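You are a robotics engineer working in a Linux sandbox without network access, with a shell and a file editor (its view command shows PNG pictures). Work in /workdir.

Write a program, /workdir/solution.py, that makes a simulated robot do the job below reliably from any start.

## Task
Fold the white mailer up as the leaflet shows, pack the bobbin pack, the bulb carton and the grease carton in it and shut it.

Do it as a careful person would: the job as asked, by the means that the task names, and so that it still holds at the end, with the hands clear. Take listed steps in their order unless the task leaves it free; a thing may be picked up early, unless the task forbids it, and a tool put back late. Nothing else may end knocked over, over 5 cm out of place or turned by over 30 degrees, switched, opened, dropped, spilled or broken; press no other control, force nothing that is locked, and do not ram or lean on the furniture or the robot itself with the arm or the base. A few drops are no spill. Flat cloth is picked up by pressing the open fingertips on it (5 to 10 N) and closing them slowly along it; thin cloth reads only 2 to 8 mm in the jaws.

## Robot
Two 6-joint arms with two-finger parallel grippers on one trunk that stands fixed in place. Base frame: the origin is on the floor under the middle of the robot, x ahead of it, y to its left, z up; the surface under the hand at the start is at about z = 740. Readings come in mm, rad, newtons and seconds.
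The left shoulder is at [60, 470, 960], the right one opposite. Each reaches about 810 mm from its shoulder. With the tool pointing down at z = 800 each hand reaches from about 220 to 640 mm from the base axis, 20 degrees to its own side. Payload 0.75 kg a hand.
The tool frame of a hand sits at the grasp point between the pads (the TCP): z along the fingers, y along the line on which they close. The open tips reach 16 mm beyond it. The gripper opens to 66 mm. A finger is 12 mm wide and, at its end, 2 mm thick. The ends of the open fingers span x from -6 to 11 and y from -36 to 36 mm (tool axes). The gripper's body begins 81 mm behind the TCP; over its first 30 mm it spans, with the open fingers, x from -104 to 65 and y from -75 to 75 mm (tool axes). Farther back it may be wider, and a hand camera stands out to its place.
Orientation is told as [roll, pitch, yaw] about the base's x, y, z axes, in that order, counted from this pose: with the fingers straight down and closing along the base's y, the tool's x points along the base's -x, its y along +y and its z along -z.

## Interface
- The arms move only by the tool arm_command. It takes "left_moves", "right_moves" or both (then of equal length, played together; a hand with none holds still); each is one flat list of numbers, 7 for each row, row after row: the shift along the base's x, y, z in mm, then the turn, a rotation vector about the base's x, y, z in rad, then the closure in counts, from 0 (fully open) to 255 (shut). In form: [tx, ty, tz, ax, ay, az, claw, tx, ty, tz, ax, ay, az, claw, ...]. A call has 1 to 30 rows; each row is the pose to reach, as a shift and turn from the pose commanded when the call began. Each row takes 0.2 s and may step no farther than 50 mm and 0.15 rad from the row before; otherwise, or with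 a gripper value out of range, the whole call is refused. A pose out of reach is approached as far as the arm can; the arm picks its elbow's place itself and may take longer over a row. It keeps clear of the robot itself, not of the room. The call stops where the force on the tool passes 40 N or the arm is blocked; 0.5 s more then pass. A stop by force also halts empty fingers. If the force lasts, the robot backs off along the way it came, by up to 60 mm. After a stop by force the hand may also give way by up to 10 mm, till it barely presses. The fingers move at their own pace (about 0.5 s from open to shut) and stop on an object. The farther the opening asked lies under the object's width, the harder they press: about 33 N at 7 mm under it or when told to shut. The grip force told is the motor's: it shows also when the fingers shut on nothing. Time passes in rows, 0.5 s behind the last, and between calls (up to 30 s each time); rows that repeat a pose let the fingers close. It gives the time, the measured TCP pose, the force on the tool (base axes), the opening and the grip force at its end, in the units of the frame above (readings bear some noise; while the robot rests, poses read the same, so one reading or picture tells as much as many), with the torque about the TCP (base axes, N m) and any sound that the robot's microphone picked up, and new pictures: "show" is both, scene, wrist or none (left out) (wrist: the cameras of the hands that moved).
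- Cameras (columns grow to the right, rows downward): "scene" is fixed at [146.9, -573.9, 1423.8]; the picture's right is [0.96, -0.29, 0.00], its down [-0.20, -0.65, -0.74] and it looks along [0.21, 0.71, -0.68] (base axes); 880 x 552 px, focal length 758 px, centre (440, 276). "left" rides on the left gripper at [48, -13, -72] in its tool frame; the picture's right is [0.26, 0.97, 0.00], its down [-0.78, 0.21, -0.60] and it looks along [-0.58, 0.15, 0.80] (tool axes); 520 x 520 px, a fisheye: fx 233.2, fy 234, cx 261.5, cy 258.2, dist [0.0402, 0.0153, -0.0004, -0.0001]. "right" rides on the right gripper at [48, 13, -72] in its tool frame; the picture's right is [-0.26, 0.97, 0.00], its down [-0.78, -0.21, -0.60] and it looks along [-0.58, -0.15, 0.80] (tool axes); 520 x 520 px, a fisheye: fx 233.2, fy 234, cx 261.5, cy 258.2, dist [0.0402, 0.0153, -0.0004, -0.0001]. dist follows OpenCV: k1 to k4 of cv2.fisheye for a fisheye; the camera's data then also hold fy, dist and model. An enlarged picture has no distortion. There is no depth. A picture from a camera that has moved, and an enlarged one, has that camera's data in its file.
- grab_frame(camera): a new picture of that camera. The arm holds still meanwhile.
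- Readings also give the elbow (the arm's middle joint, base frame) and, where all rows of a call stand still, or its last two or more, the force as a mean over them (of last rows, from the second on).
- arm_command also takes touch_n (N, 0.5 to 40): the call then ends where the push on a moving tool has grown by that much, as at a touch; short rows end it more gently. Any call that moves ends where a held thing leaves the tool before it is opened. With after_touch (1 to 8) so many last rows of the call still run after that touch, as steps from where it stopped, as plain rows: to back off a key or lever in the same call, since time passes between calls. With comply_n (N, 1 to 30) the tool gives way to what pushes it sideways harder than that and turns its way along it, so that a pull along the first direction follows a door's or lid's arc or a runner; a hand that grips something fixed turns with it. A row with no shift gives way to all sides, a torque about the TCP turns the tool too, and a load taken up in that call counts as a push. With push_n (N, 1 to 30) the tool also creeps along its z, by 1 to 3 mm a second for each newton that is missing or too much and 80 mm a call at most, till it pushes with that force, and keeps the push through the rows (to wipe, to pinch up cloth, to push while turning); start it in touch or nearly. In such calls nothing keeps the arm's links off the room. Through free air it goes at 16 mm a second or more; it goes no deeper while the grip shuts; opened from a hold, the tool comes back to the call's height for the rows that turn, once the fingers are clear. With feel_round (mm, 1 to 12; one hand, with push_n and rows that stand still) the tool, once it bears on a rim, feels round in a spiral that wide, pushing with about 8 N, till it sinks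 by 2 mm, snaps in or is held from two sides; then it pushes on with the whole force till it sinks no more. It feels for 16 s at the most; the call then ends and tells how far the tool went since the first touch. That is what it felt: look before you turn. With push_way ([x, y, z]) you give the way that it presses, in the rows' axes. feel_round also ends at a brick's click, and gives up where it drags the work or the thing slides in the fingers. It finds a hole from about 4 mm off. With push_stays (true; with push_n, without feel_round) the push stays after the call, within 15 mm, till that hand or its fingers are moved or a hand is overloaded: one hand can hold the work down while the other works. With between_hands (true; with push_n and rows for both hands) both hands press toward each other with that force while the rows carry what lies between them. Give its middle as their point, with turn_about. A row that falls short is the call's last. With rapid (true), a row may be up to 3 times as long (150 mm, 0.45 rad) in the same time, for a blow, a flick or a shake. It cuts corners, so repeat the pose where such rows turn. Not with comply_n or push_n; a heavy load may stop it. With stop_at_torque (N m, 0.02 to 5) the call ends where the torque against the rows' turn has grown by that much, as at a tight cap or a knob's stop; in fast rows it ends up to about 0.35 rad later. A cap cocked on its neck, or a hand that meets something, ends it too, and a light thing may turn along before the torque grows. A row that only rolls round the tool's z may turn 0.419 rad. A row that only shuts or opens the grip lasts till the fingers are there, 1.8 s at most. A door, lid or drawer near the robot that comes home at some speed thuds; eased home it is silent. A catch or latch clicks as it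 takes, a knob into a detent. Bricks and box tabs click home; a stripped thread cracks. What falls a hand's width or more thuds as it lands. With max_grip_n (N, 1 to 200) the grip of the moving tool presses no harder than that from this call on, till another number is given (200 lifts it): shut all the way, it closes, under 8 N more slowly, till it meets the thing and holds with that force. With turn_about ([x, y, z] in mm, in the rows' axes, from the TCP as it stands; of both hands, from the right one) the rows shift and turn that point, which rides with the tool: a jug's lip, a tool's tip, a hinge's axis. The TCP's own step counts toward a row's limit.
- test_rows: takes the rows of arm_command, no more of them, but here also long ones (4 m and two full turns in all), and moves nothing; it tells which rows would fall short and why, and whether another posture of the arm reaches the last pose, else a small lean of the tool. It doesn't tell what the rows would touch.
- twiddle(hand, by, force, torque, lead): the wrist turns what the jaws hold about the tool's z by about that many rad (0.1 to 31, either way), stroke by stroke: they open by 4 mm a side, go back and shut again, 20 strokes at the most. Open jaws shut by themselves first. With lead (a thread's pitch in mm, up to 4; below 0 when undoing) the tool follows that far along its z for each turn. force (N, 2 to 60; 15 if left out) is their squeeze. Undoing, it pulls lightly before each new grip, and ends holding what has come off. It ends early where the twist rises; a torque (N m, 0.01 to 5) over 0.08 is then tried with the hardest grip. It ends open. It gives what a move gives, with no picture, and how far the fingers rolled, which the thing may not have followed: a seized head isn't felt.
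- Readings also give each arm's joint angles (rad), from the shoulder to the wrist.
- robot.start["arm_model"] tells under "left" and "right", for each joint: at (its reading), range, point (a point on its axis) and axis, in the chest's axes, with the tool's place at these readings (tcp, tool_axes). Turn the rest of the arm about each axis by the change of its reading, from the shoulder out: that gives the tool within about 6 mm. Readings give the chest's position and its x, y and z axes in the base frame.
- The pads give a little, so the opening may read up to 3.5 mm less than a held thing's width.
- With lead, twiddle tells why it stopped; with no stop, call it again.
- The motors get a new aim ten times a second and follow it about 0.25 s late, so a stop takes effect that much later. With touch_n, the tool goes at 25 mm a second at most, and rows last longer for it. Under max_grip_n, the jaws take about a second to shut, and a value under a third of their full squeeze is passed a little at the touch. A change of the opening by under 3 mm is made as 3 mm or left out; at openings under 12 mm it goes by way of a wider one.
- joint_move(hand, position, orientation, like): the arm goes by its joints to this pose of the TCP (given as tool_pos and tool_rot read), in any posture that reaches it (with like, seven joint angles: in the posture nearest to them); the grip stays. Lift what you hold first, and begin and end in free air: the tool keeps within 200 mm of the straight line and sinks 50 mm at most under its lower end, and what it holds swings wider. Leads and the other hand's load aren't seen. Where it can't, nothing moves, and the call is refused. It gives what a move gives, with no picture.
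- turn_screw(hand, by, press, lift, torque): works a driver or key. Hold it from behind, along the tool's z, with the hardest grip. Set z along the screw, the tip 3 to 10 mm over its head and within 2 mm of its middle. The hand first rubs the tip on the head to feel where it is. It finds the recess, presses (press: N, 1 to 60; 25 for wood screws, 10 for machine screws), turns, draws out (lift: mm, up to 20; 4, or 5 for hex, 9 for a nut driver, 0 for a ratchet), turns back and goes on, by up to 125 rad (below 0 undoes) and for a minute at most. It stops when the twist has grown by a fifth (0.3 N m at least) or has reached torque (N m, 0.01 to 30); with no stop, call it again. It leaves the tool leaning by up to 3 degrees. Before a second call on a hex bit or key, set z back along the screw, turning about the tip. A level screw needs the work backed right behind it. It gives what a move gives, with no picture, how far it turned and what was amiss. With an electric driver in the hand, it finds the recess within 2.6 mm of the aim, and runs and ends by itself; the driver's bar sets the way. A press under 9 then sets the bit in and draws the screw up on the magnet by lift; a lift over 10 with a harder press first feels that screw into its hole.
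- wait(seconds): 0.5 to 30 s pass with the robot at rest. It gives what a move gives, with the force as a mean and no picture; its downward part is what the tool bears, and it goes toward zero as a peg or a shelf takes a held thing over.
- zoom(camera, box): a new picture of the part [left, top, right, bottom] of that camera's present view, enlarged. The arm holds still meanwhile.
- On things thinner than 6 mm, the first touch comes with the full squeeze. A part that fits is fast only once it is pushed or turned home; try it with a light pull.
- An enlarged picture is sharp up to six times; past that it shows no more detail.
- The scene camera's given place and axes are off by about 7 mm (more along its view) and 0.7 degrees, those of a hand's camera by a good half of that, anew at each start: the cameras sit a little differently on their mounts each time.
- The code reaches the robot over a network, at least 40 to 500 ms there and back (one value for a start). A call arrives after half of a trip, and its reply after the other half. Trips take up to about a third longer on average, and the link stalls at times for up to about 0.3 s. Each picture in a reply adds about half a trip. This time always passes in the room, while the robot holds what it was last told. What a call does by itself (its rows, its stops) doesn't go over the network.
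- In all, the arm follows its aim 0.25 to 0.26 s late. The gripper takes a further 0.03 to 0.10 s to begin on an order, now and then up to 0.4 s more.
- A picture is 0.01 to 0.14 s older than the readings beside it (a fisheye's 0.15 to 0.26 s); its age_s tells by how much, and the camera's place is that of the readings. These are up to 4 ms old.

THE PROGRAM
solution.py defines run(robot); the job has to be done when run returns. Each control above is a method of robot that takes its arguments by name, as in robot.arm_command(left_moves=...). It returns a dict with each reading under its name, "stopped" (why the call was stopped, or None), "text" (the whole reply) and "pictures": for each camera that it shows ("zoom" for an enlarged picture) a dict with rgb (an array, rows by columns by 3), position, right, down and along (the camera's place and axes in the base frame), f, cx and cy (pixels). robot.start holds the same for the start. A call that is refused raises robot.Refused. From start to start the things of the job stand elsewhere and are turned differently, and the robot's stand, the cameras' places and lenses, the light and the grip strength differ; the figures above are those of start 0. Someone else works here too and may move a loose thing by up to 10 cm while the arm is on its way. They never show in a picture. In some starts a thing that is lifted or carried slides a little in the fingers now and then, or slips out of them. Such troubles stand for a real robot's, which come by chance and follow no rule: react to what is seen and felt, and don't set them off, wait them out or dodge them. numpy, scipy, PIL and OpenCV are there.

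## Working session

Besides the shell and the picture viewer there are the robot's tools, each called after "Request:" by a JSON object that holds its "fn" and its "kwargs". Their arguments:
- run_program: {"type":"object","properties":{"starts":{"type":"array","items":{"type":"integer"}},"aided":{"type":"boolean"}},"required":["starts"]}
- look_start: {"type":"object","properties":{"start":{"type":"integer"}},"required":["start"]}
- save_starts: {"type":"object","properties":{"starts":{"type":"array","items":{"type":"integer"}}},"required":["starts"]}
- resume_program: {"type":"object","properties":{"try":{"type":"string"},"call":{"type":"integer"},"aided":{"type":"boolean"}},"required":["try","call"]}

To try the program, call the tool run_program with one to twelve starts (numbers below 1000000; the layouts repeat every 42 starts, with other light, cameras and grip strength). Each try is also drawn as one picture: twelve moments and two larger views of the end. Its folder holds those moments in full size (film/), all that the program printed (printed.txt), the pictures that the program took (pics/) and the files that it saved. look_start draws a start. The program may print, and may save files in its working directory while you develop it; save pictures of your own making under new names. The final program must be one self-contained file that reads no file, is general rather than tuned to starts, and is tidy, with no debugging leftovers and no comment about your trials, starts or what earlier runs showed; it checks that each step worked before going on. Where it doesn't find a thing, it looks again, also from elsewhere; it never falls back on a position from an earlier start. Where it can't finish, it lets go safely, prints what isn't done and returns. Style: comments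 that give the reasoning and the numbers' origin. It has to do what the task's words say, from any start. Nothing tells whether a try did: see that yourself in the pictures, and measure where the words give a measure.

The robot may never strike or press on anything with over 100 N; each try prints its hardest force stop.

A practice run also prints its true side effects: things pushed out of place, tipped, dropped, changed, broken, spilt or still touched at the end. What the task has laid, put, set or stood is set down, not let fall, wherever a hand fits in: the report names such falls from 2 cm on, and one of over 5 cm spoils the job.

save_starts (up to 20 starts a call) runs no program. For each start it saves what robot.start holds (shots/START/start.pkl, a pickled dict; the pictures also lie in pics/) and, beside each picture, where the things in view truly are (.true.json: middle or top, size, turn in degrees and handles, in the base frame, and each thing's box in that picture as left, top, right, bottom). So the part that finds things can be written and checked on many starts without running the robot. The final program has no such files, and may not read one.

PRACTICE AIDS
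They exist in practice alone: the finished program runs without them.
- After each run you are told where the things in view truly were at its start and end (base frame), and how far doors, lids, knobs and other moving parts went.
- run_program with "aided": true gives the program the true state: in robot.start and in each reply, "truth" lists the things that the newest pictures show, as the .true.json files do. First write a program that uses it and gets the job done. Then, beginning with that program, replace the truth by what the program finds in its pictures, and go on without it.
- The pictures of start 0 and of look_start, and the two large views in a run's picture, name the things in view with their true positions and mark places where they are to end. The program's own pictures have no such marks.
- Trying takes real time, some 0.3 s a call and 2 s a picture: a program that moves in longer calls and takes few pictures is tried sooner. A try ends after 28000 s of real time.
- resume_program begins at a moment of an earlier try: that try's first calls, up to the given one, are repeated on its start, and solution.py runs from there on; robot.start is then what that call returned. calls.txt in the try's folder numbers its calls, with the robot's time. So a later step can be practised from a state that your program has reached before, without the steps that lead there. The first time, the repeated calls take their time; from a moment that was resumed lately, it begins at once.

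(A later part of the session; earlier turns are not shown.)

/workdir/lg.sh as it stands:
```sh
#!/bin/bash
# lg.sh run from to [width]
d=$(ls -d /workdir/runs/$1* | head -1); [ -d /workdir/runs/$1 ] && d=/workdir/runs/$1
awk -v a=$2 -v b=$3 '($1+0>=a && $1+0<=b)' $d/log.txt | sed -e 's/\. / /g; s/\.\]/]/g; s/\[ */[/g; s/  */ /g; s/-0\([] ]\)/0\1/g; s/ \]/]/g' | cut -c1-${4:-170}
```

Request:
{"fn": "run_program", "kwargs": {"starts": [0,2,4,1,38,7], "aided": true}}

```text
start 0: the program ran to its end; ended at 1781 s after 615 calls; force stops 0; side effects: none; picture: runs/093_start0/film.png
truly, at the start (base frame, mm): white mailer middle [300.0, 117.0, 741.0], turned -119.0 degrees; bobbin pack middle [345.0, -160.0, 748.0], turned 141.0 degrees; white mailer inside top [303.0, 115.0, 743.0], turned -119.0 degrees; bulb carton middle [467.0, -135.0, 753.0], turned -125.0 degrees; grease carton middle [455.0, -222.0, 750.0], turned 88.0 degrees; white mailer front wall middle [230.0, 156.0, 741.0], turned to 0.0 degrees (shut 90.0, open 0.0); white mailer right inner wall middle [217.0, -31.0, 741.0], turned to 0.0 degrees (shut 90.0, open 0.0); white mailer right wall top middle [231.0, -5.0, 741.0], turned to 0.0 degrees (shut 90.0, open 0.0); white mailer right back ear middle [318.0, -12.0, 741.0], turned to 0.0 degrees (shut 90.0, open 0.0); white mailer right outer wall middle [246.0, 21.0, 741.0], turned to -0.0 degrees (shut 90.0, open 0.0); white mailer right front ear middle [180.0, 66.0, 741.0], turned to -0.0 degrees (shut 90.0, open 0.0); white mailer back wall middle [370.0, 77.0, 741.0], turned to -0.0 degrees (shut 90.0, open 0.0); white mailer right lid wing middle [395.0, -41.0, 741.0], turned to 0.0 degrees (shut 90.0, open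 0.0); white mailer left outer wall middle [353.0, 213.0, 741.0], turned to -0.0 degrees (shut 90.0, open 0.0); white mailer left front ear middle [281.0, 246.0, 741.0], turned to -0.0 degrees (shut 90.0, open 0.0); white mailer left wall top middle [368.0, 239.0, 741.0], turned to 0.0 degrees (shut 90.0, open 0.0)
truly, at the end (base frame, mm): white mailer inside top [365.0, 16.0, 743.0], turned -84.0 degrees; white mailer right wall top middle [370.0, -64.0, 795.0], turned to 80.7 degrees (shut 90.0, open 0.0); white mailer right outer wall middle [370.0, -67.0, 768.0], turned to 89.5 degrees (shut 90.0, open 0.0); white mailer right inner wall middle [369.0, -60.0, 770.0], turned to 98.4 degrees (shut 90.0, open 0.0); white mailer right lid wing middle [369.0, -55.0, 773.0], turned to 93.0 degrees (shut 90.0, open 0.0); white mailer lid middle [362.0, 16.0, 792.0], turned to 91.5 degrees (shut 90.0, open 0.0); white mailer front wall middle [307.0, 10.0, 768.0], turned to 89.4 degrees (shut 90.0, open 0.0); white mailer tuck flap middle [310.0, 10.0, 767.0], turned to 88.0 degrees (shut 90.0, open 0.0); white mailer left wall top middle [352.0, 96.0, 795.0], turned to 81.2 degrees (shut 90.0, open 0.0); white mailer left outer wall middle [352.0, 99.0, 768.0], turned to 89.5 degrees (shut 90.0, open 0.0); white mailer left inner wall middle [352.0, 92.0, 770.0], turned to 98.0 degrees (shut 90.0, open 0.0); white mailer back wall middle [414.0, 22.0, 768.0], turned to 91.1 degrees (shut 90.0, open 0.0); white mailer left lid wing middle [353.0, 86.0, 773.0], turned to 93.8 degrees (shut 90.0, open 0.0)
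truly, parts that move: white mailer front wall turns from 90 (shut) to 0 (open) degrees: 0 at the start, 0 to 145.8 on the way, 89.4 at the end; white mailer right inner wall turns from 90 (shut) to 0 (open) degrees: 0 at the start, 0 to 109.5 on the way, 98.4 at the end; white mailer right wall top turns from 90 (shut) to 0 (open) degrees: 0 at the start, -0.9 to 93.6 on the way, 80.7 at the end; white mailer right back ear turns from 90 (shut) to 0 (open) degrees: 0 at the start, -27.8 to 143.8 on the way, 89.5 at the end; white mailer right outer wall turns from 90 (shut) to 0 (open) degrees: -0 at the start, -0.2 to 90 on the way, 89.5 at the end; white mailer right front ear turns from 90 (shut) to 0 (open) degrees: -0 at the start, -21.2 to 137.4 on the way, 89.5 at the end; white mailer back wall turns from 90 (shut) to 0 (open) degrees: -0 at the start, -0 to 147.9 on the way, 91.1 at the end; white mailer right lid wing turns from 90 (shut) to 0 (open) degrees: 0 at the start, 0 to 155.8 on the way, 93 at the end
55   cal [ 303.2  115.  -119.5] [ 3.2 -2.  -0.5] 0.61 [18]
140   cal [316.4 118.7 -88.7] [ 4.4 -1.3  0.3] 0.65 [18, 14]
591 Trying again: the lid panel stands at 69 degrees only.
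615 1:55 2:140 3:186 4:239 5:269 6:288 7:326 8:351 9:387 10:430 11:451 12:468 13:487 14:520 15:539 16:557 17:612 front89 back91 lid92 flap88 feL90 beL90 oL90 tL81 iL98 wL94 feR90 beR90 oR90 tR81 iR98 wR93

start 2: the program ran to its end; ended at 2159 s after 769 calls; force stops 0; side effects: parcel flap is still touched; picture: runs/093_start2/film.png
truly, at the start (base frame, mm): white mailer middle [372.0, 146.0, 741.0], turned -65.0 degrees; bobbin pack middle [322.0, -96.0, 748.0], turned 156.0 degrees; white mailer inside top [375.0, 148.0, 743.0], turned -65.0 degrees; bulb carton middle [556.0, -64.0, 753.0], turned 0.0 degrees; grease carton middle [362.0, -211.0, 750.0], turned 34.0 degrees; white mailer left back ear middle [400.0, 274.0, 741.0], turned to 0.0 degrees (shut 90.0, open 0.0); white mailer back wall middle [445.0, 181.0, 741.0], turned to -0.0 degrees (shut 90.0, open 0.0); white mailer left outer wall middle [325.0, 246.0, 741.0], turned to -0.0 degrees (shut 90.0, open 0.0); white mailer left lid wing middle [478.0, 297.0, 741.0], turned to 0.0 degrees (shut 90.0, open 0.0); white mailer left wall top middle [312.0, 273.0, 741.0], turned to 0.0 degrees (shut 90.0, open 0.0); white mailer lid middle [516.0, 214.0, 741.0], turned to -0.0 degrees (shut 90.0, open 0.0); white mailer left inner wall middle [300.0, 300.0, 741.0], turned to 0.0 degrees (shut 90.0, open 0.0); white mailer left front ear middle [256.0, 207.0, 741.0], turned to -0.0 degrees (shut 90.0, open 0.0); white mailer front wall middle [299.0, 113.0, 741.0], turned to 0.0 degrees (shut 90.0, open 0.0); white mailer right back ear middle [487.0, 86.0, 741.0], turned to 0.0 degrees (shut 90.0, open 0.0); white mailer tuck flap middle [584.0, 246.0, 741.0], turned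 to -0.0 degrees (shut 90.0, open 0.0)
truly, at the end (base frame, mm): white mailer middle [312.0, 0.0, 741.0], turned -73.0 degrees; white mailer lid middle [321.0, 2.0, 823.0], turned to 56.8 degrees (shut 90.0, open 0.0); white mailer tuck flap middle [257.0, -17.0, 848.0], turned to 39.3 degrees (shut 90.0, open 0.0); white mailer left lid wing middle [289.0, 68.0, 807.0], turned to 88.6 degrees (shut 90.0, open 0.0); white mailer left wall top middle [289.0, 76.0, 795.0], turned to 80.8 degrees (shut 90.0, open 0.0); white mailer right lid wing middle [331.0, -70.0, 807.0], turned to 88.4 degrees (shut 90.0, open 0.0); white mailer left back ear middle [318.0, 85.0, 766.0], turned to 89.5 degrees (shut 90.0, open 0.0); white mailer front wall middle [261.0, -16.0, 768.0], turned to 90.5 degrees (shut 90.0, open 0.0); white mailer back wall middle [364.0, 15.0, 768.0], turned to 90.7 degrees (shut 90.0, open 0.0); white mailer right wall top middle [335.0, -77.0, 795.0], turned to 80.0 degrees (shut 90.0, open 0.0); white mailer left inner wall middle [290.0, 73.0, 770.0], turned to 98.3 degrees (shut 90.0, open 0.0); white mailer left outer wall middle [288.0, 80.0, 768.0], turned to 89.5 degrees (shut 90.0, open 0.0); white mailer right inner wall middle [334.0, -74.0, 770.0], turned to 99.1 degrees (shut 90.0, open 0.0); white mailer right outer wall middle [336.0, -80.0, 768.0], turned to 89.6 degrees (shut 90.0, open 0.0); mailer leaflet middle [775.0, 187.0, 873.0], turned -85.0 degrees
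truly, parts that move: white mailer left back ear turns from 90 (shut) to 0 (open) degrees: 0 at the start, -27.8 to 143.6 on the way, 89.5 at the end; white mailer back wall turns from 90 (shut) to 0 (open) degrees: -0 at the start, -0 to 147.9 on the way, 90.7 at the end; white mailer left outer wall turns from 90 (shut) to 0 (open) degrees: -0 at the start, -0.2 to 90.4 on the way, 89.5 at the end; white mailer left lid wing turns from 90 (shut) to 0 (open) degrees: 0 at the start, -15.1 to 154.5 on the way, 88.6 at the end; white mailer left wall top turns from 90 (shut) to 0 (open) degrees: 0 at the start, 0 to 98.7 on the way, 80.8 at the end; white mailer lid turns from 90 (shut) to 0 (open) degrees: -0 at the start, -2.1 to 87.1 on the way, 56.8 at the end; white mailer left inner wall turns from 90 (shut) to 0 (open) degrees: 0 at the start, -0.1 to 108.9 on the way, 98.3 at the end; white mailer left front ear turns from 90 (shut) to 0 (open) degrees: -0 at the start, -13 to 141.4 on the way, 89.5 at the end
49   cal [371.7 146.5 -64.8] [-0.3  0.5  0.2] 0.54 [18]
79 Trying again: the mailer does not look as it should.
142   cal [318.5 118.9 -86.8] [-0.5 -0.1  0.2] 0.59 [18, 14]
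640 Trying again: the lid panel stands at 58 degrees only.
683 Trying again: the lid panel stands at 55 degrees only.
726 Trying again: the lid panel stands at 55 degrees only.
769 UNFINISHED the mailer does not look as it should
769 1:49 2:142 3:189 4:241 5:274 6:291 7:330 8:356 9:394 10:441 11:460 12:498 13:519 14:553 15:574 16:606 front90 back91 lid57 flap39 feL90 beL90 oL90 tL81 iL98 wL89 feR90 beR90 oR90 tR80 iR99 wR88

start 4: the program ran to its end; ended at 1857 s after 689 calls; force stops 0; side effects: none; picture: runs/093_start4/film.png
truly, at the start (base frame, mm): white mailer middle [348.0, 274.0, 741.0], turned -109.0 degrees; bobbin pack middle [511.0, -134.0, 748.0], turned 127.0 degrees; white mailer inside top [352.0, 273.0, 743.0], turned -109.0 degrees; bulb carton middle [409.0, -70.0, 753.0], turned -29.0 degrees; grease carton middle [533.0, 81.0, 750.0], turned -123.0 degrees; white mailer back wall middle [425.0, 248.0, 741.0], turned to -0.0 degrees (shut 90.0, open 0.0); white mailer left outer wall middle [384.0, 378.0, 741.0], turned to -0.0 degrees (shut 90.0, open 0.0); white mailer left back ear middle [457.0, 347.0, 741.0], turned to 0.0 degrees (shut 90.0, open 0.0); white mailer left wall top middle [394.0, 407.0, 741.0], turned to 0.0 degrees (shut 90.0, open 0.0); white mailer front wall middle [272.0, 301.0, 741.0], turned to 0.0 degrees (shut 90.0, open 0.0); white mailer left front ear middle [307.0, 398.0, 741.0], turned to -0.0 degrees (shut 90.0, open 0.0); white mailer left inner wall middle [403.0, 434.0, 741.0], turned to 0.0 degrees (shut 90.0, open 0.0); white mailer lid middle [499.0, 223.0, 741.0], turned to -0.0 degrees (shut 90.0, open 0.0); white mailer left lid wing middle [530.0, 309.0, 741.0],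 turned to 0.0 degrees (shut 90.0, open 0.0); white mailer right outer wall middle [313.0, 170.0, 741.0], turned to -0.0 degrees (shut 90.0, open 0.0); white mailer right back ear middle [390.0, 151.0, 741.0], turned to 0.0 degrees (shut 90.0, open 0.0)
truly, at the end (base frame, mm): white mailer middle [360.0, 15.0, 741.0], turned -83.0 degrees; white mailer right wall top middle [370.0, -65.0, 795.0], turned to 88.8 degrees (shut 90.0, open 0.0); white mailer right outer wall middle [371.0, -68.0, 768.0], turned to 89.5 degrees (shut 90.0, open 0.0); white mailer right inner wall middle [370.0, -61.0, 769.0], turned to 90.5 degrees (shut 90.0, open 0.0); white mailer right lid wing middle [370.0, -56.0, 773.0], turned to 91.3 degrees (shut 90.0, open 0.0); white mailer lid middle [361.0, 15.0, 792.0], turned to 91.3 degrees (shut 90.0, open 0.0); white mailer front wall middle [306.0, 8.0, 768.0], turned to 89.2 degrees (shut 90.0, open 0.0); white mailer tuck flap middle [309.0, 8.0, 767.0], turned to 88.2 degrees (shut 90.0, open 0.0); white mailer left wall top middle [350.0, 95.0, 795.0], turned to 80.6 degrees (shut 90.0, open 0.0); white mailer left outer wall middle [349.0, 98.0, 768.0], turned to 89.5 degrees (shut 90.0, open 0.0); white mailer left inner wall middle [350.0, 91.0, 770.0], turned to 98.5 degrees (shut 90.0, open 0.0); white mailer back wall middle [413.0, 22.0, 768.0], turned to 91.2 degrees (shut 90.0, open 0.0); white mailer left lid wing middle [351.0, 86.0, 773.0], turned to 91.4 degrees (shut 90.0, open 0.0)
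truly, parts that move: white mailer back wall turns from 90 (shut) to 0 (open) degrees: -0 at the start, -0.1 to 147.7 on the way, 91.2 at the end; white mailer left outer wall turns from 90 (shut) to 0 (open) degrees: -0 at the start, -0.2 to 90.3 on the way, 89.5 at the end; white mailer left back ear turns from 90 (shut) to 0 (open) degrees: 0 at the start, -27.8 to 141.6 on the way, 89.5 at the end; white mailer left wall top turns from 90 (shut) to 0 (open) degrees: 0 at the start, 0 to 98.9 on the way, 80.6 at the end; white mailer front wall turns from 90 (shut) to 0 (open) degrees: 0 at the start, 0 to 146.8 on the way, 89.2 at the end; white mailer left front ear turns from 90 (shut) to 0 (open) degrees: -0 at the start, -24 to 143.2 on the way, 89.5 at the end; white mailer left inner wall turns from 90 (shut) to 0 (open) degrees: 0 at the start, 0 to 109.4 on the way, 98.5 at the end; white mailer lid turns from 90 (shut) to 0 (open) degrees: -0 at the start, -2 to 91.3 on the way, 91.3 at the end
54   cal [ 350.9  273.6 -109.4] [ 2.9 -0.4 -0.4] 0.73 [18]
146   cal [313.7 116.5 -90.1] [ 1.7 -0.5 -0.1] 0.73 [18, 14]
689 1:54 2:146 3:188 4:227 5:294 6:357 7:394 8:419 9:463 10:507 11:532 12:548 13:565 14:599 15:621 16:653 17:685 front89 back91 lid91 flap88 feL90 beL90 oL90 tL81 iL98 wL91 feR90 beR90 oR90 tR89 iR90 wR91

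start 1: the program ran to its end; ended at 2019 s after 707 calls; force stops 0; side effects: none; picture: runs/093_start1/film.png
truly, at the start (base frame, mm): white mailer middle [432.0, 214.0, 741.0], turned -96.0 degrees; bobbin pack middle [308.0, -37.0, 748.0], turned -122.0 degrees; white mailer inside top [436.0, 213.0, 743.0], turned -96.0 degrees; bulb carton middle [546.0, -110.0, 753.0], turned 42.0 degrees; grease carton middle [317.0, -123.0, 750.0], turned 116.0 degrees; white mailer right inner wall middle [415.0, 46.0, 741.0], turned to 0.0 degrees (shut 90.0, open 0.0); white mailer right wall top middle [418.0, 75.0, 741.0], turned to 0.0 degrees (shut 90.0, open 0.0); white mailer right front ear middle [343.0, 119.0, 741.0], turned to -0.0 degrees (shut 90.0, open 0.0); white mailer right outer wall middle [421.0, 104.0, 741.0], turned to -0.0 degrees (shut 90.0, open 0.0); white mailer front wall middle [352.0, 222.0, 741.0], turned to 0.0 degrees (shut 90.0, open 0.0); white mailer left front ear middle [364.0, 325.0, 741.0], turned to -0.0 degrees (shut 90.0, open 0.0); white mailer left outer wall middle [443.0, 323.0, 741.0], turned to -0.0 degrees (shut 90.0, open 0.0); white mailer right back ear middle [501.0, 103.0, 741.0], turned to 0.0 degrees (shut 90.0, open 0.0); white mailer left wall top middle [446.0, 353.0, 741.0], turned to 0.0 degrees (shut 90.0, open 0.0); white mailer left inner wall middle [449.0, 382.0, 741.0], turned to 0.0 degrees (shut 90.0, open 0.0); white mailer back wall middle [512.0, 206.0, 741.0], turned to -0.0 degrees (shut 90.0, open 0.0)
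truly, at the end (base frame, mm): white mailer middle [354.0, 21.0, 741.0], turned -80.0 degrees; bobbin pack middle [362.0, 17.0, 751.0], turned -75.0 degrees; white mailer right wall top middle [369.0, -58.0, 795.0], turned to 86.8 degrees (shut 90.0, open 0.0); white mailer right lid wing middle [364.0, -49.0, 794.0], turned to 93.8 degrees (shut 90.0, open 0.0); white mailer right front ear middle [338.0, -63.0, 767.0], turned to 89.5 degrees (shut 90.0, open 0.0); white mailer right outer wall middle [369.0, -61.0, 768.0], turned to 89.5 degrees (shut 90.0, open 0.0); white mailer tuck flap middle [307.0, 12.0, 807.0], turned to 101.5 degrees (shut 90.0, open 0.0); white mailer lid middle [358.0, 22.0, 812.0], turned to 70.2 degrees (shut 90.0, open 0.0); white mailer left wall top middle [340.0, 100.0, 795.0], turned to 80.6 degrees (shut 90.0, open 0.0); white mailer front wall middle [301.0, 11.0, 768.0], turned to 89.6 degrees (shut 90.0, open 0.0); white mailer left lid wing middle [338.0, 91.0, 794.0], turned to 89.6 degrees (shut 90.0, open 0.0); white mailer left outer wall middle [339.0, 103.0, 768.0], turned to 89.5 degrees (shut 90.0, open 0.0); white mailer left inner wall middle [340.0, 96.0, 770.0], turned to 98.5 degrees (shut 90.0, open 0.0); white mailer back wall middle [407.0, 31.0, 768.0], turned to 90.2 degrees (shut 90.0, open 0.0)
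truly, parts that move: white mailer right inner wall turns from 90 (shut) to 0 (open) degrees: 0 at the start, 0 to 109.4 on the way, 92.4 at the end; white mailer right wall top turns from 90 (shut) to 0 (open) degrees: 0 at the start, -1.1 to 91.1 on the way, 86.8 at the end; white mailer right front ear turns from 90 (shut) to 0 (open) degrees: -0 at the start, -23.3 to 141.3 on the way, 89.5 at the end; white mailer right outer wall turns from 90 (shut) to 0 (open) degrees: -0 at the start, -0.2 to 90.5 on the way, 89.5 at the end; white mailer front wall turns from 90 (shut) to 0 (open) degrees: 0 at the start, 0 to 146.5 on the way, 89.6 at the end; white mailer left front ear turns from 90 (shut) to 0 (open) degrees: -0 at the start, -23.3 to 142.8 on the way, 89.5 at the end; white mailer left outer wall turns from 90 (shut) to 0 (open) degrees: -0 at the start, -0.2 to 90.5 on the way, 89.5 at the end; white mailer right back ear turns from 90 (shut) to 0 (open) degrees: 0 at the start, -27.8 to 142.4 on the way, 89.5 at the end
52   cal [440.2 210.2 -96.6] [ 8.2 -3.8 -0.6] 0.64 [18]
152   cal [320.3 115.5 -86.2] [ 6.3 -3.5 -1.2] 0.68 [18, 14]
561 Trying again: the right wing panel stands at 2 degrees only.
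683 Trying again: the lid panel stands at 69 degrees only.
707 1:52 2:152 3:195 4:236 5:276 6:295 7:332 8:357 9:402 10:446 11:465 12:510 13:528 14:607 15:627 16:648 17:704 front90 back90 lid70 flap102 feL90 beL90 oL90 tL81 iL98 wL90 feR90 beR90 oR90 tR87 iR92 wR94

start 38: the program ran to its end; ended at 954 s after 286 calls; force stops 0; side effects: none; picture: runs/093_start38/film.png
truly, at the start (base frame, mm): white mailer middle [418.0, 329.0, 741.0], turned -56.0 degrees; bobbin pack middle [352.0, 38.0, 748.0], turned 165.0 degrees; white mailer inside top [421.0, 331.0, 743.0], turned -56.0 degrees; bulb carton middle [636.0, 122.0, 753.0], turned -63.0 degrees; grease carton middle [400.0, -59.0, 750.0], turned 175.0 degrees; white mailer left outer wall middle [356.0, 420.0, 741.0], turned to -0.0 degrees (shut 90.0, open 0.0); white mailer left back ear middle [425.0, 459.0, 741.0], turned to 0.0 degrees (shut 90.0, open 0.0); white mailer left wall top middle [339.0, 444.0, 741.0], turned to 0.0 degrees (shut 90.0, open 0.0); white mailer left inner wall middle [323.0, 468.0, 741.0], turned to 0.0 degrees (shut 90.0, open 0.0); white mailer back wall middle [485.0, 374.0, 741.0], turned to -0.0 degrees (shut 90.0, open 0.0); white mailer left front ear middle [294.0, 370.0, 741.0], turned to -0.0 degrees (shut 90.0, open 0.0); white mailer left lid wing middle [499.0, 495.0, 741.0], turned to 0.0 degrees (shut 90.0, open 0.0); white mailer front wall middle [352.0, 284.0, 741.0], turned to 0.0 degrees (shut 90.0, open 0.0); white mailer lid middle [550.0, 419.0, 741.0], turned to -0.0 degrees (shut 90.0, open 0.0); white mailer right back ear middle [542.0, 288.0, 741.0], turned to 0.0 degrees (shut 90.0, open 0.0); white mailer right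 outer wall middle [480.0, 238.0, 741.0], turned to -0.0 degrees (shut 90.0, open 0.0)
truly, at the end (base frame, mm): white mailer middle [317.0, 116.0, 741.0], turned -84.0 degrees; bobbin pack middle [538.0, -84.0, 748.0], turned 120.0 degrees; white mailer inside top [321.0, 116.0, 743.0], turned -84.0 degrees; bulb carton middle [660.0, -83.0, 753.0], turned -60.0 degrees; grease carton middle [688.0, 210.0, 750.0], turned -151.0 degrees; white mailer right wall top middle [332.0, -23.0, 742.0], turned to 1.1 degrees (shut 90.0, open 0.0); white mailer right outer wall middle [329.0, 6.0, 742.0], turned to 0.5 degrees (shut 90.0, open 0.0); white mailer right inner wall middle [336.0, -52.0, 743.0], turned to -0.0 degrees (shut 90.0, open 0.0); white mailer right back ear middle [401.0, 21.0, 758.0], turned to 0.2 degrees (shut 90.0, open 0.0); white mailer right front ear middle [250.0, 4.0, 742.0], turned to 0.1 degrees (shut 90.0, open 0.0); white mailer right lid wing middle [462.0, 40.0, 810.0], turned to 0.2 degrees (shut 90.0, open 0.0); white mailer back wall middle [392.0, 124.0, 758.0], turned to 39.5 degrees (shut 90.0, open 0.0); white mailer front wall middle [238.0, 107.0, 742.0], turned to 0.1 degrees (shut 90.0, open 0.0); white mailer lid middle [452.0, 130.0, 809.0], turned to 0.3 degrees (shut 90.0, open 0.0); white mailer tuck flap middle [509.0, 136.0, 857.0], turned to 0.1 degrees (shut 90.0, open 0.0); white mailer left lid wing middle [434.0, 213.0, 821.0], turned to 51.8 degrees (shut 90.0, open 0.0)
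truly, parts that move: white mailer left outer wall turns from 90 (shut) to 0 (open) degrees: -0 at the start, -0 to 0.1 on the way, 0.1 at the end; white mailer left back ear turns from 90 (shut) to 0 (open) degrees: 0 at the start, 0 to 0.2 on the way, 0.2 at the end; white mailer left wall top turns from 90 (shut) to 0 (open) degrees: 0 at the start, 0 to 0.8 on the way, 0.7 at the end; white mailer left inner wall turns from 90 (shut) to 0 (open) degrees: 0 at the start, 0 to 0 on the way, -0 at the end; white mailer back wall turns from 90 (shut) to 0 (open) degrees: -0 at the start, -0 to 80 on the way, 39.5 at the end; white mailer left front ear turns from 90 (shut) to 0 (open) degrees: -0 at the start, -0 to 0.2 on the way, 0.1 at the end; white mailer left lid wing turns from 90 (shut) to 0 (open) degrees: 0 at the start, 0 to 89.7 on the way, 51.8 at the end; white mailer front wall turns from 90 (shut) to 0 (open) degrees: 0 at the start, 0 to 0.2 on the way, 0.1 at the end
56   cal [416.2 333.2 -55.1] [-1.8  4.2  0.9] 0.5 [18]
187   cal [326.8 118.6 -87.7] [-0.2  3.6  0.3] 0.58 [18, 9]
236 Trying again: the mailer does not look as it should.
253 Trying again: the mailer does not look as it should.
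269 Trying again: the mailer does not look as it should.
286 UNFINISHED the mailer does not look as it should
286 1:56 2:187 3:234 back40 wL52

start 7: the program ran to its end; ended at 1711 s after 585 calls; force stops 0; side effects: none; picture: runs/093_start7/film.png
truly, at the start (base frame, mm): white mailer middle [271.0, 106.0, 741.0], turned -97.0 degrees; bobbin pack middle [364.0, -94.0, 748.0], turned -23.0 degrees; white mailer inside top [275.0, 106.0, 743.0], turned -97.0 degrees; bulb carton middle [394.0, -213.0, 753.0], turned 151.0 degrees; grease carton middle [488.0, -252.0, 750.0], turned -67.0 degrees; white mailer back wall middle [351.0, 96.0, 741.0], turned to -0.0 degrees (shut 90.0, open 0.0); white mailer left back ear middle [362.0, 199.0, 741.0], turned to 0.0 degrees (shut 90.0, open 0.0); white mailer lid middle [429.0, 87.0, 741.0], turned to -0.0 degrees (shut 90.0, open 0.0); white mailer left outer wall middle [284.0, 216.0, 741.0], turned to -0.0 degrees (shut 90.0, open 0.0); white mailer right back ear middle [336.0, -6.0, 741.0], turned to 0.0 degrees (shut 90.0, open 0.0); white mailer left lid wing middle [441.0, 177.0, 741.0], turned to 0.0 degrees (shut 90.0, open 0.0); white mailer left wall top middle [288.0, 245.0, 741.0], turned to 0.0 degrees (shut 90.0, open 0.0); white mailer front wall middle [191.0, 116.0, 741.0], turned to 0.0 degrees (shut 90.0, open 0.0); white mailer right outer wall middle [257.0, -3.0, 741.0], turned to -0.0 degrees (shut 90.0, open 0.0); white mailer right lid wing middle [418.0, -4.0, 741.0], turned to 0.0 degrees (shut 90.0, open 0.0); white mailer left front ear middle [205.0, 219.0, 741.0], turned to -0.0 degrees (shut 90.0, open 0.0)
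truly, at the end (base frame, mm): white mailer middle [358.0, 22.0, 741.0], turned -82.0 degrees; white mailer right wall top middle [370.0, -57.0, 795.0], turned to 80.7 degrees (shut 90.0, open 0.0); white mailer right outer wall middle [370.0, -60.0, 768.0], turned to 89.5 degrees (shut 90.0, open 0.0); white mailer right inner wall middle [369.0, -53.0, 770.0], turned to 98.4 degrees (shut 90.0, open 0.0); white mailer right lid wing middle [369.0, -48.0, 773.0], turned to 92.4 degrees (shut 90.0, open 0.0); white mailer lid middle [359.0, 22.0, 792.0], turned to 91.3 degrees (shut 90.0, open 0.0); white mailer left wall top middle [347.0, 102.0, 795.0], turned to 86.9 degrees (shut 90.0, open 0.0); white mailer front wall middle [304.0, 15.0, 768.0], turned to 89.2 degrees (shut 90.0, open 0.0); white mailer tuck flap middle [307.0, 15.0, 767.0], turned to 88.3 degrees (shut 90.0, open 0.0); white mailer left outer wall middle [346.0, 105.0, 768.0], turned to 89.5 degrees (shut 90.0, open 0.0); white mailer left inner wall middle [347.0, 98.0, 769.0], turned to 92.4 degrees (shut 90.0, open 0.0); white mailer left lid wing middle [348.0, 93.0, 773.0], turned to 90.3 degrees (shut 90.0, open 0.0); white mailer back wall middle [411.0, 30.0, 768.0], turned to 91.3 degrees (shut 90.0, open 0.0); mailer leaflet middle [663.0, 139.0, 873.0], turned -97.0 degrees
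truly, parts that move: white mailer back wall turns from 90 (shut) to 0 (open) degrees: -0 at the start, -0 to 148.2 on the way, 91.3 at the end; white mailer left back ear turns from 90 (shut) to 0 (open) degrees: 0 at the start, -27.8 to 143.5 on the way, 89.5 at the end; white mailer lid turns from 90 (shut) to 0 (open) degrees: -0 at the start, -1.8 to 91.3 on the way, 91.3 at the end; white mailer left outer wall turns from 90 (shut) to 0 (open) degrees: -0 at the start, -0.2 to 90.2 on the way, 89.5 at the end; white mailer right back ear turns from 90 (shut) to 0 (open) degrees: 0 at the start, -27.8 to 146.3 on the way, 89.5 at the end; white mailer left lid wing turns from 90 (shut) to 0 (open) degrees: 0 at the start, -15.1 to 152.7 on the way, 90.3 at the end; white mailer left wall top turns from 90 (shut) to 0 (open) degrees: 0 at the start, -0.6 to 99.1 on the way, 86.9 at the end; white mailer front wall turns from 90 (shut) to 0 (open) degrees: 0 at the start, 0 to 147 on the way, 89.2 at the end
57   cal [277.3 103.8 -97.5] [ 6.3 -2.2 -0.5] 0.57 [18]
131   cal [289.4 111.  -88.1] [ 6.4 -3.  -0.1] 0.59 [18, 14]
585 1:57 2:131 3:179 4:217 5:245 6:262 7:298 8:323 9:362 10:413 11:432 12:452 13:470 14:507 15:529 16:549 17:581 front89 back91 lid91 flap88 feL90 beL90 oL90 tL87 iL92 wL90 feR90 beR90 oR90 tR81 iR98 wR92
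```

```bash
cd /workdir && python3 tmp/brief.py 093_start0; python3 tmp/brief.py 093_start2;  python3 tmp/brief.py 093_start1 | tail -9
```

```text
## 093_start0

0 ==0 the things: (55 cal [ 303.2 115. -119.5] [ 3.2 -2. -0.5] 0.61 [18])
55 ==1 blank out: (140 cal [316.4 118.7 -88.7] [ 4.4 -1.3 0.3] 0.65 [18, 14])
140 ==2 back wall: 175:wL89 182:wL52,back41,lid4
186 ==3 front wall: 197:lid0 239:front87,feL-9,feR-9
239 ==4 back wall: 269:back61,beR-5
269 ==5 back wall: <285 press_back_wall -0,0,-1 wL89/41> 288:wL41,back88,front77,beR-13,beL-13
288 ==6 left ears: <291 drag 0,1,-0 wL89/41> <300 drag 1,-1,-1 wL89/41> <307 ear -0,-1,-0 wL89/41> <314 ear -1,0,-0 wL89/41> <317 ear -1,0,-0 wL89/41> <323 ear 0,-0,0 wL89/41> 326:back80,front81,feL86,beL83
326 ==7 right ears: <332 ear 1,-1,-0 wL89/41> <339 ear 1,-0,-0 wL89/41> <342 ear -0,0,-0 wL89/41> <348 ear -1,0,-0 wL89/41> 351:feR81,beR85
351 ==8 side wall: <354 grab -2,-0,0 wL89/42> <364 square_lid 1,-1,-1 wL89/42> <370 roll_wall -1,-3,-1 wL89/42> (383 click, click) 386:back88,front89,feR90,beR89,oR90,tR81,iR98
387 ==9 side wall: <392 grab -0,-0,0 wL89/42> (422 click, click) 425:wL0,feL90,beL90,oL90,tL81,iL98
430 ==10 bobbin pack:
451 ==11 bulb carton:
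468 ==12 grease carton: <469 pack 6,-5,-1 >
487 ==13 right wing: <502 take_flap 2,-6,0 > 519:wR93
520 ==14 left wing: <536 fold_wing -1,-5,-1 > 538:wL94
539 ==15 tuck flap: 554:lid31,flap48 555:flap44
557 ==16 the lid: <589 shut -2,-3,-0 flap90/101> (591 Trying again: the lid panel stands at 69 degrees only.) 613:lid92,flap88 (615 1:55 2:140 3:186 4:239 5:269 6:288 7:326 8:351 9:387 10:430 11:451 12:)
## 093_start2

0 ==0 the things: (49 cal [371.7 146.5 -64.8] [-0.3 0.5 0.2] 0.54 [18])
49 ==1 blank out: (79 Trying again: the mailer does not look as it should.) (142 cal [318.5 118.9 -86.8] [-0.5 -0.1 0.2] 0.59 [18, 14])
142 ==2 back wall: 178:wL89 185:wL52,back41,lid4
189 ==3 front wall: 200:lid0 241:front84
241 ==4 back wall: 274:back62,beR-5
274 ==5 back wall: 291:wL41,back88,front74,beR-13,beL-13
291 ==6 left ears: 330:back78,front79,beL84,feL84
330 ==7 right ears: 356:beR85,feR81
356 ==8 side wall: (390 click, click) 393:back88,front88,beR90,feR90,oR90,tR80,iR99
394 ==9 side wall: <399 grab 1,-0,1 tR90/80> <414 square_lid 1,-0,-0 tR90/80> <420 roll_wall -2,1,-0 tR90/80> (433 click, click) 436:wL0,beL90,feL90,oL90,tL80,iL99
441 ==10 bobbin pack: <443 pack -0,-0,0 tL90/80 tR90/80 iR89/99>
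460 ==11 bulb carton: <483 pack 0,-1,0 tL90/80 tR90/80 iR89/99>
498 ==12 grease carton: <499 pack 0,1,0 tL90/80 iR89/99>
519 ==13 right wing: <521 grab -3,3,-0 tL90/80 iR89/99> <531 take_flap 1,5,-0 tL90/80 iR89/99> <541 fold_wing 0,1,-0 iR89/99> <550 fold_wing -0,1,0 iR89/99> 552:wR92
553 ==14 left wing: <554 take_flap -6,1,4 iR89/99> <562 fold_wing -3,-2,-1 iR89/99> <571 fold_wing -3,-4,-1 iR89/99> 573:wL92
574 ==15 tuck flap: <576 grab -1,4,-0 iR89/99> 583:wR100 584:wR92 <585 take_flap 0,2,-0 iR89/99> 603:lid33,flap45 <604 prefold 2,1,-0 iR89/99>
606 ==16 the lid: <612 tuck 2,0,-1 iR89/99> <618 tuck -1,1,0 iR89/99> <638 shut -2,-4,-1 flap90/33 tL91/81 iR89/99> (640 Trying again: the lid panel stands at 58 degrees only.) <642 review 0,-0,-0 tL91/81 iR89/99> <656 tuck 3,-2,-1 tL91/81 iR89/99> <661 tuck -0,-2,0 tL91/81 iR89/99> <681 shut -1,-4,-1 flap90/33 tL91/81 iR89/99> (683 Trying again: the lid panel stands at 55 degrees only.) <685 review 1,0,-0 tL91/81 iR89/99> <699 tuck 3,-2,-0 tL91/81 iR89/99> <704 tuck -0,-2,0 tL91/81 iR89/99> <724 shut -1,-4,-0 flap90/33 iR89/99> (726 Trying again: the lid panel stands at 55 degrees only.) <728 review -0,1,0 iR89/99> <742 tuck 3,-2,-1 iR89/99> <747 tuck -0,-2,-0 iR89/99> <767 shut 39,11,-1 lid90/57 flap90/39 iR89/99> (769 UNFINISHED the mailer does not look as it should) (769 1:49 2:142 3:189 4:241 5:274 6:291 7:330 8:356 9:394 10:441 11:460 12:)
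357 ==8 side wall: 358:front80 (399 click, click) 401:back84,front89,feR89,beR89,oR89,tR88,iR92
402 ==9 side wall: 403:back88 (437 click, click) 441:wL0,feL90,beL90,oL90,tL80,iL99
446 ==10 bobbin pack: <448 pack 1,1,1 tL90/80>
465 ==11 bulb carton: <492 pack 1,2,-0 tL90/80>
510 ==12 grease carton: <511 pack 4,-3,2 tL90/80>
528 ==13 right wing: <531 grab 2,3,1 tL90/80 iL89/99> <541 take_flap 0,-3,0 tL90/80 iL89/99> <549 fold_wing -1,5,-0 tL90/80 iL89/99> <558 fold_wing 22,6,0 tL90/80 iL89/99 wR2/25> 560:wR25 (561 Trying again: the right wing panel stands at 2 degrees only.) <563 review 2,-0,0 tL90/80 iL89/99> <572 grab 1,-1,-0 tL90/80 iL89/99> <585 take_flap -0,-4,2 tL90/80 iL89/99> <595 fold_wing -1,3,-0 tL90/80 iL89/99> <604 fold_wing 0,3,0 tL90/80 iL89/99> 606:wR94
607 ==14 left wing: <608 take_flap -0,4,1 tL90/80 iL89/99> <615 fold_wing 0,-0,1 tL90/80 iL89/99> <624 fold_wing 2,0,1 tL90/80 iL89/99> 626:wL90
627 ==15 tuck flap: <628 take_flap -0,4,0 tL90/80 iL89/99> 645:lid31,flap47 <646 prefold 1,1,1 tL90/80 iL89/99>
648 ==16 the lid: <655 tuck 5,2,0 tL90/80 iL89/99> <661 tuck -1,4,-0 iL89/99> <681 shut 0,-2,-0 flap90/102> (683 Trying again: the lid panel stands at 69 degrees only.) <693 shut -0,4,0 > <702 shut -0,0,1 lid100/70 flap90/102> 705:lid70,flap102 (707 1:52 2:152 3:195 4:236 5:276 6:295 7:332 8:357 9:402 10:446 11:465 12:)
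```

```bash
cd /workdir && ./lg.sh 093_start2 606 642 200
```

```text
606 == 16 shutting the lid
607 tuck l[-98.3 84.4 63] g0 F[-6 -10 4] [-2 -1 0] t0 front90 back91 lid32 flap42 feL90 beL90 oL90 tL81 iL98 wL92 feR90 beR90 oR90 tR80 iR99 wR92
608 tuck l[-12.1 67.7 40.5] g0 F[-9 -13 5] [-2 -1 0] t0 front90 back91 lid32 flap42 feL90 beL90 oL90 tL81 iL98 wL92 feR90 beR90 oR90 tR80 iR99 wR92
609 tuck l[-11.9 67.9 42] g0 F[9 15 -6] [-2 -1 0] t0 front90 back91 lid32 flap42 feL90 beL90 oL90 tL81 iL98 wL92 feR90 beR90 oR90 tR80 iR99 wR92
610 tuck l[-12.8 66.1 42.4] g0 F[-9 -13 5] [-2 -1 0] t0 front90 back91 lid32 flap42 feL90 beL90 oL90 tL81 iL98 wL92 feR90 beR90 oR90 tR80 iR99 wR92
611 tuck l[-11.4 67.4 42] g0 F[-9 -12 4] [-2 -1 0] t0 front90 back91 lid32 flap42 feL90 beL90 oL90 tL81 iL98 wL92 feR90 beR90 oR90 tR80 iR99 wR92
612 tuck l[-12.2 56 42.5] g0 F[8 13 -7] [-4 -2 1] t0 front90 back91 lid32 flap42 feL90 beL90 oL90 tL81 iL98 wL92 feR90 beR90 oR90 tR80 iR99 wR92
612 SEE tuck err [2.3 0 -0.9] feL85/90 tL90/81 iL90/98 feR83/90 beR85/90 tR89/80 iR89/99
615 tuck r[78 -40.9 184.4] g37 F[4 -8 2] [-3 0 1] t0 front90 back91 lid32 flap42 feL90 beL90 oL90 tL81 iL98 wL92 feR90 beR90 oR90 tR80 iR99 wR92
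616 tuck r[8.7 -9 171.9] g40 F[13 -12 -3] [-3 0 1] t0 front90 back91 lid32 flap42 feL90 beL90 oL90 tL81 iL98 wL92 feR90 beR90 oR90 tR80 iR99 wR92
617 tuck r[8.1 -8 172.5] g40 F[15 -14 -3] [-3 0 1] t0 front90 back91 lid32 flap42 feL90 beL90 oL90 tL81 iL98 wL92 feR90 beR90 oR90 tR80 iR99 wR92
618 tuck r[-10.3 -8.5 150.4] g40 F[16 -12 -2] [-3 0 1] t0 front90 back91 lid32 flap42 feL90 beL90 oL90 tL81 iL98 wL92 feR90 beR90 oR90 tR80 iR99 wR92
618 SEE tuck err [-0.7 1.4 0.1] feL85/90 tL90/81 iL90/98 feR83/90 beR85/90 tR89/80 iR89/99
620 tuck r[-12.3 -18.4 127.2] g40 F[-16 14 1] [1 1 0] t0 front90 back91 lid46 flap43 feL90 beL90 oL90 tL81 iL98 wL92 feR90 beR90 oR90 tR80 iR99 wR92
621 tuck r[-12.6 -37.5 103.7] g40 F[-14 12 -1] [1 1 0] t0 front90 back91 lid58 flap43 feL90 beL90 oL90 tL81 iL98 wL92 feR90 beR90 oR90 tR80 iR99 wR92
622 tuck l[-12.6 59.3 45.1] g0 F[8 13 -6] r[-17.4 -39 99.9] g37 F[-10 6 1] [0 2 -1] t0 front90 back91 lid62 flap53 feL90 beL90 oL90 tL81 iL98 wL92 feR90 beR90 oR90 tR80 iR99 wR92
623 tuck l[-14.4 60.9 42.9] g0 F[0 4 2] r[-16.3 -36.5 97.7] g33 F[-11 0 1] [1 2 -1] t0 front90 back91 lid67 flap54 feL90 beL90 oL90 tL81 iL98 wL92 feR90 beR90 oR90 tR80 iR99 wR92
624 tuck l[-16.9 66.5 42.3] g0 F[5 15 -3] r[-16.9 -33.8 97.1] g29 F[-8 -4 3] [6 5 1] t1 front90 back90 lid69 flap60 feL90 beL90 oL90 tL81 iL98 wL92 feR90 beR90 oR90 tR80 iR99 wR92
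625 tuck l[-16.7 66.9 42.5] g0 F[6 20 -7] r[-16.2 -34.6 94.2] g29 F[-4 -7 5] [7 4 2] t0 front90 back90 lid71 flap61 feL90 beL90 oL90 tL81 iL98 wL92 feR90 beR90 oR90 tR80 iR99 wR92
626 tuck l[-16.7 67 44.8] g0 F[7 19 -7] r[-13.8 -37.9 79] g29 F[-2 -9 6] [8 4 3] t0 front90 back90 lid79 flap63 feL90 beL90 oL90 tL81 iL98 wL92 feR90 beR90 oR90 tR80 iR99 wR92
627 tuck l[-16.8 67.2 45.2] g0 F[1 13 -2] r[-12.7 -39.3 69.7] g28 F[0 -8 8] [8 3 4] t0 front90 back90 lid84 flap63 feL90 beL90 oL90 tL81 iL98 wL90 feR90 beR90 oR90 tR80 iR99 wR92
628 tuck l[-14.6 61.1 40.8] g0 F[-4 -5 3] r[-12.1 -40.6 74.1] g35 F[2 -1 -4] [2 4 6] t0 front90 back91 lid81 flap43 feL90 beL90 oL90 tL81 iL98 wL89 feR90 beR90 oR90 tR80 iR99 wR92
629 tuck l[-68.7 75.8 54.4] g0 F[7 11 -7] [3 4 6] t0 front90 back91 lid81 flap43 feL90 beL90 oL90 tL81 iL98 wL89 feR90 beR90 oR90 tR80 iR99 wR92
630 tuck r[-11 -47.7 81.9] g47 F[10 -9 2] [4 4 6] t0 front90 back91 lid75 flap42 feL90 beL90 oL90 tL81 iL98 wL89 feR90 beR90 oR90 tR80 iR99 wR92
631 shut r[-10.8 -49.3 73.6] g47 F[-4 4 4] [4 4 6] t0 front90 back91 lid81 flap42 feL90 beL90 oL90 tL81 iL98 wL89 feR90 beR90 oR90 tR80 iR99 wR92
632 shut r[-10.5 -50.1 67.4] g47 F[-2 2 4] [4 4 6] t0 front90 back91 lid86 flap42 feL90 beL90 oL90 tL81 iL98 wL89 feR90 beR90 oR90 tR80 iR99 wR92
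633 shut r[-11.4 -49.6 65.2] g46 F[-3 3 12] [5 5 6] t0 front90 back91 lid87 flap34 feL90 beL90 oL90 tL81 iL98 wL89 feR90 beR90 oR90 tR80 iR99 wR92
634 shut r[-11.4 -49.6 64.9] g46 F[5 -3 11] [5 5 6] t0 front90 back91 lid87 flap31 feL90 beL90 oL90 tL81 iL98 wL89 feR90 beR90 oR90 tR80 iR99 wR92
635 shut r[-11.4 -49.6 64.8] g46 F[8 -6 14] [5 5 6] t0 front90 back91 lid87 flap30 feL90 beL90 oL90 tL81 iL98 wL89 feR90 beR90 oR90 tR80 iR99 wR92
636 shut r[-11 -49.4 64.3] g46 F[5 -4 15] [5 5 6] t0 front90 back91 lid87 flap28 feL90 beL90 oL90 tL81 iL98 wL89 feR90 beR90 oR90 tR80 iR99 wR92
638 shut r[-11.2 -50 110.9] g47 F[2 -1 -5] [4 5 6] t0 front91 back91 lid59 flap33 feL90 beL90 oL90 tL81 iL98 wL89 feR90 beR90 oR90 tR80 iR99 wR92
638 SEE shut err [-1.9 -4.2 -0.8] flap90/33 feL85/90 tL91/81 iL90/98 feR83/90 beR85/90 tR89/80 iR89/99
640 PRINT Trying again: the lid panel stands at 58 degrees only.
641 get_clear l[-102.8 114 84.9] g0 F[0 -1 -5] [2 4 1] t0 front91 back91 lid58 flap33 feL90 beL90 oL90 tL81 iL98 wL89 feR90 beR90 oR90 tR80 iR99 wR92
642 get_clear r[-5.4 -41.5 168.3] g47 F[0 -1 -4] [2 4 1] t0 front91 back91 lid54 flap33 feL90 beL90 oL90 tL81 iL98 wL89 feR90 beR90 oR90 tR80 iR99 wR92
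642 SEE review err [0.2 0 -0.4] feL85/90 tL91/81 iL90/98 feR83/90 beR85/90 tR89/80 iR89/99
```

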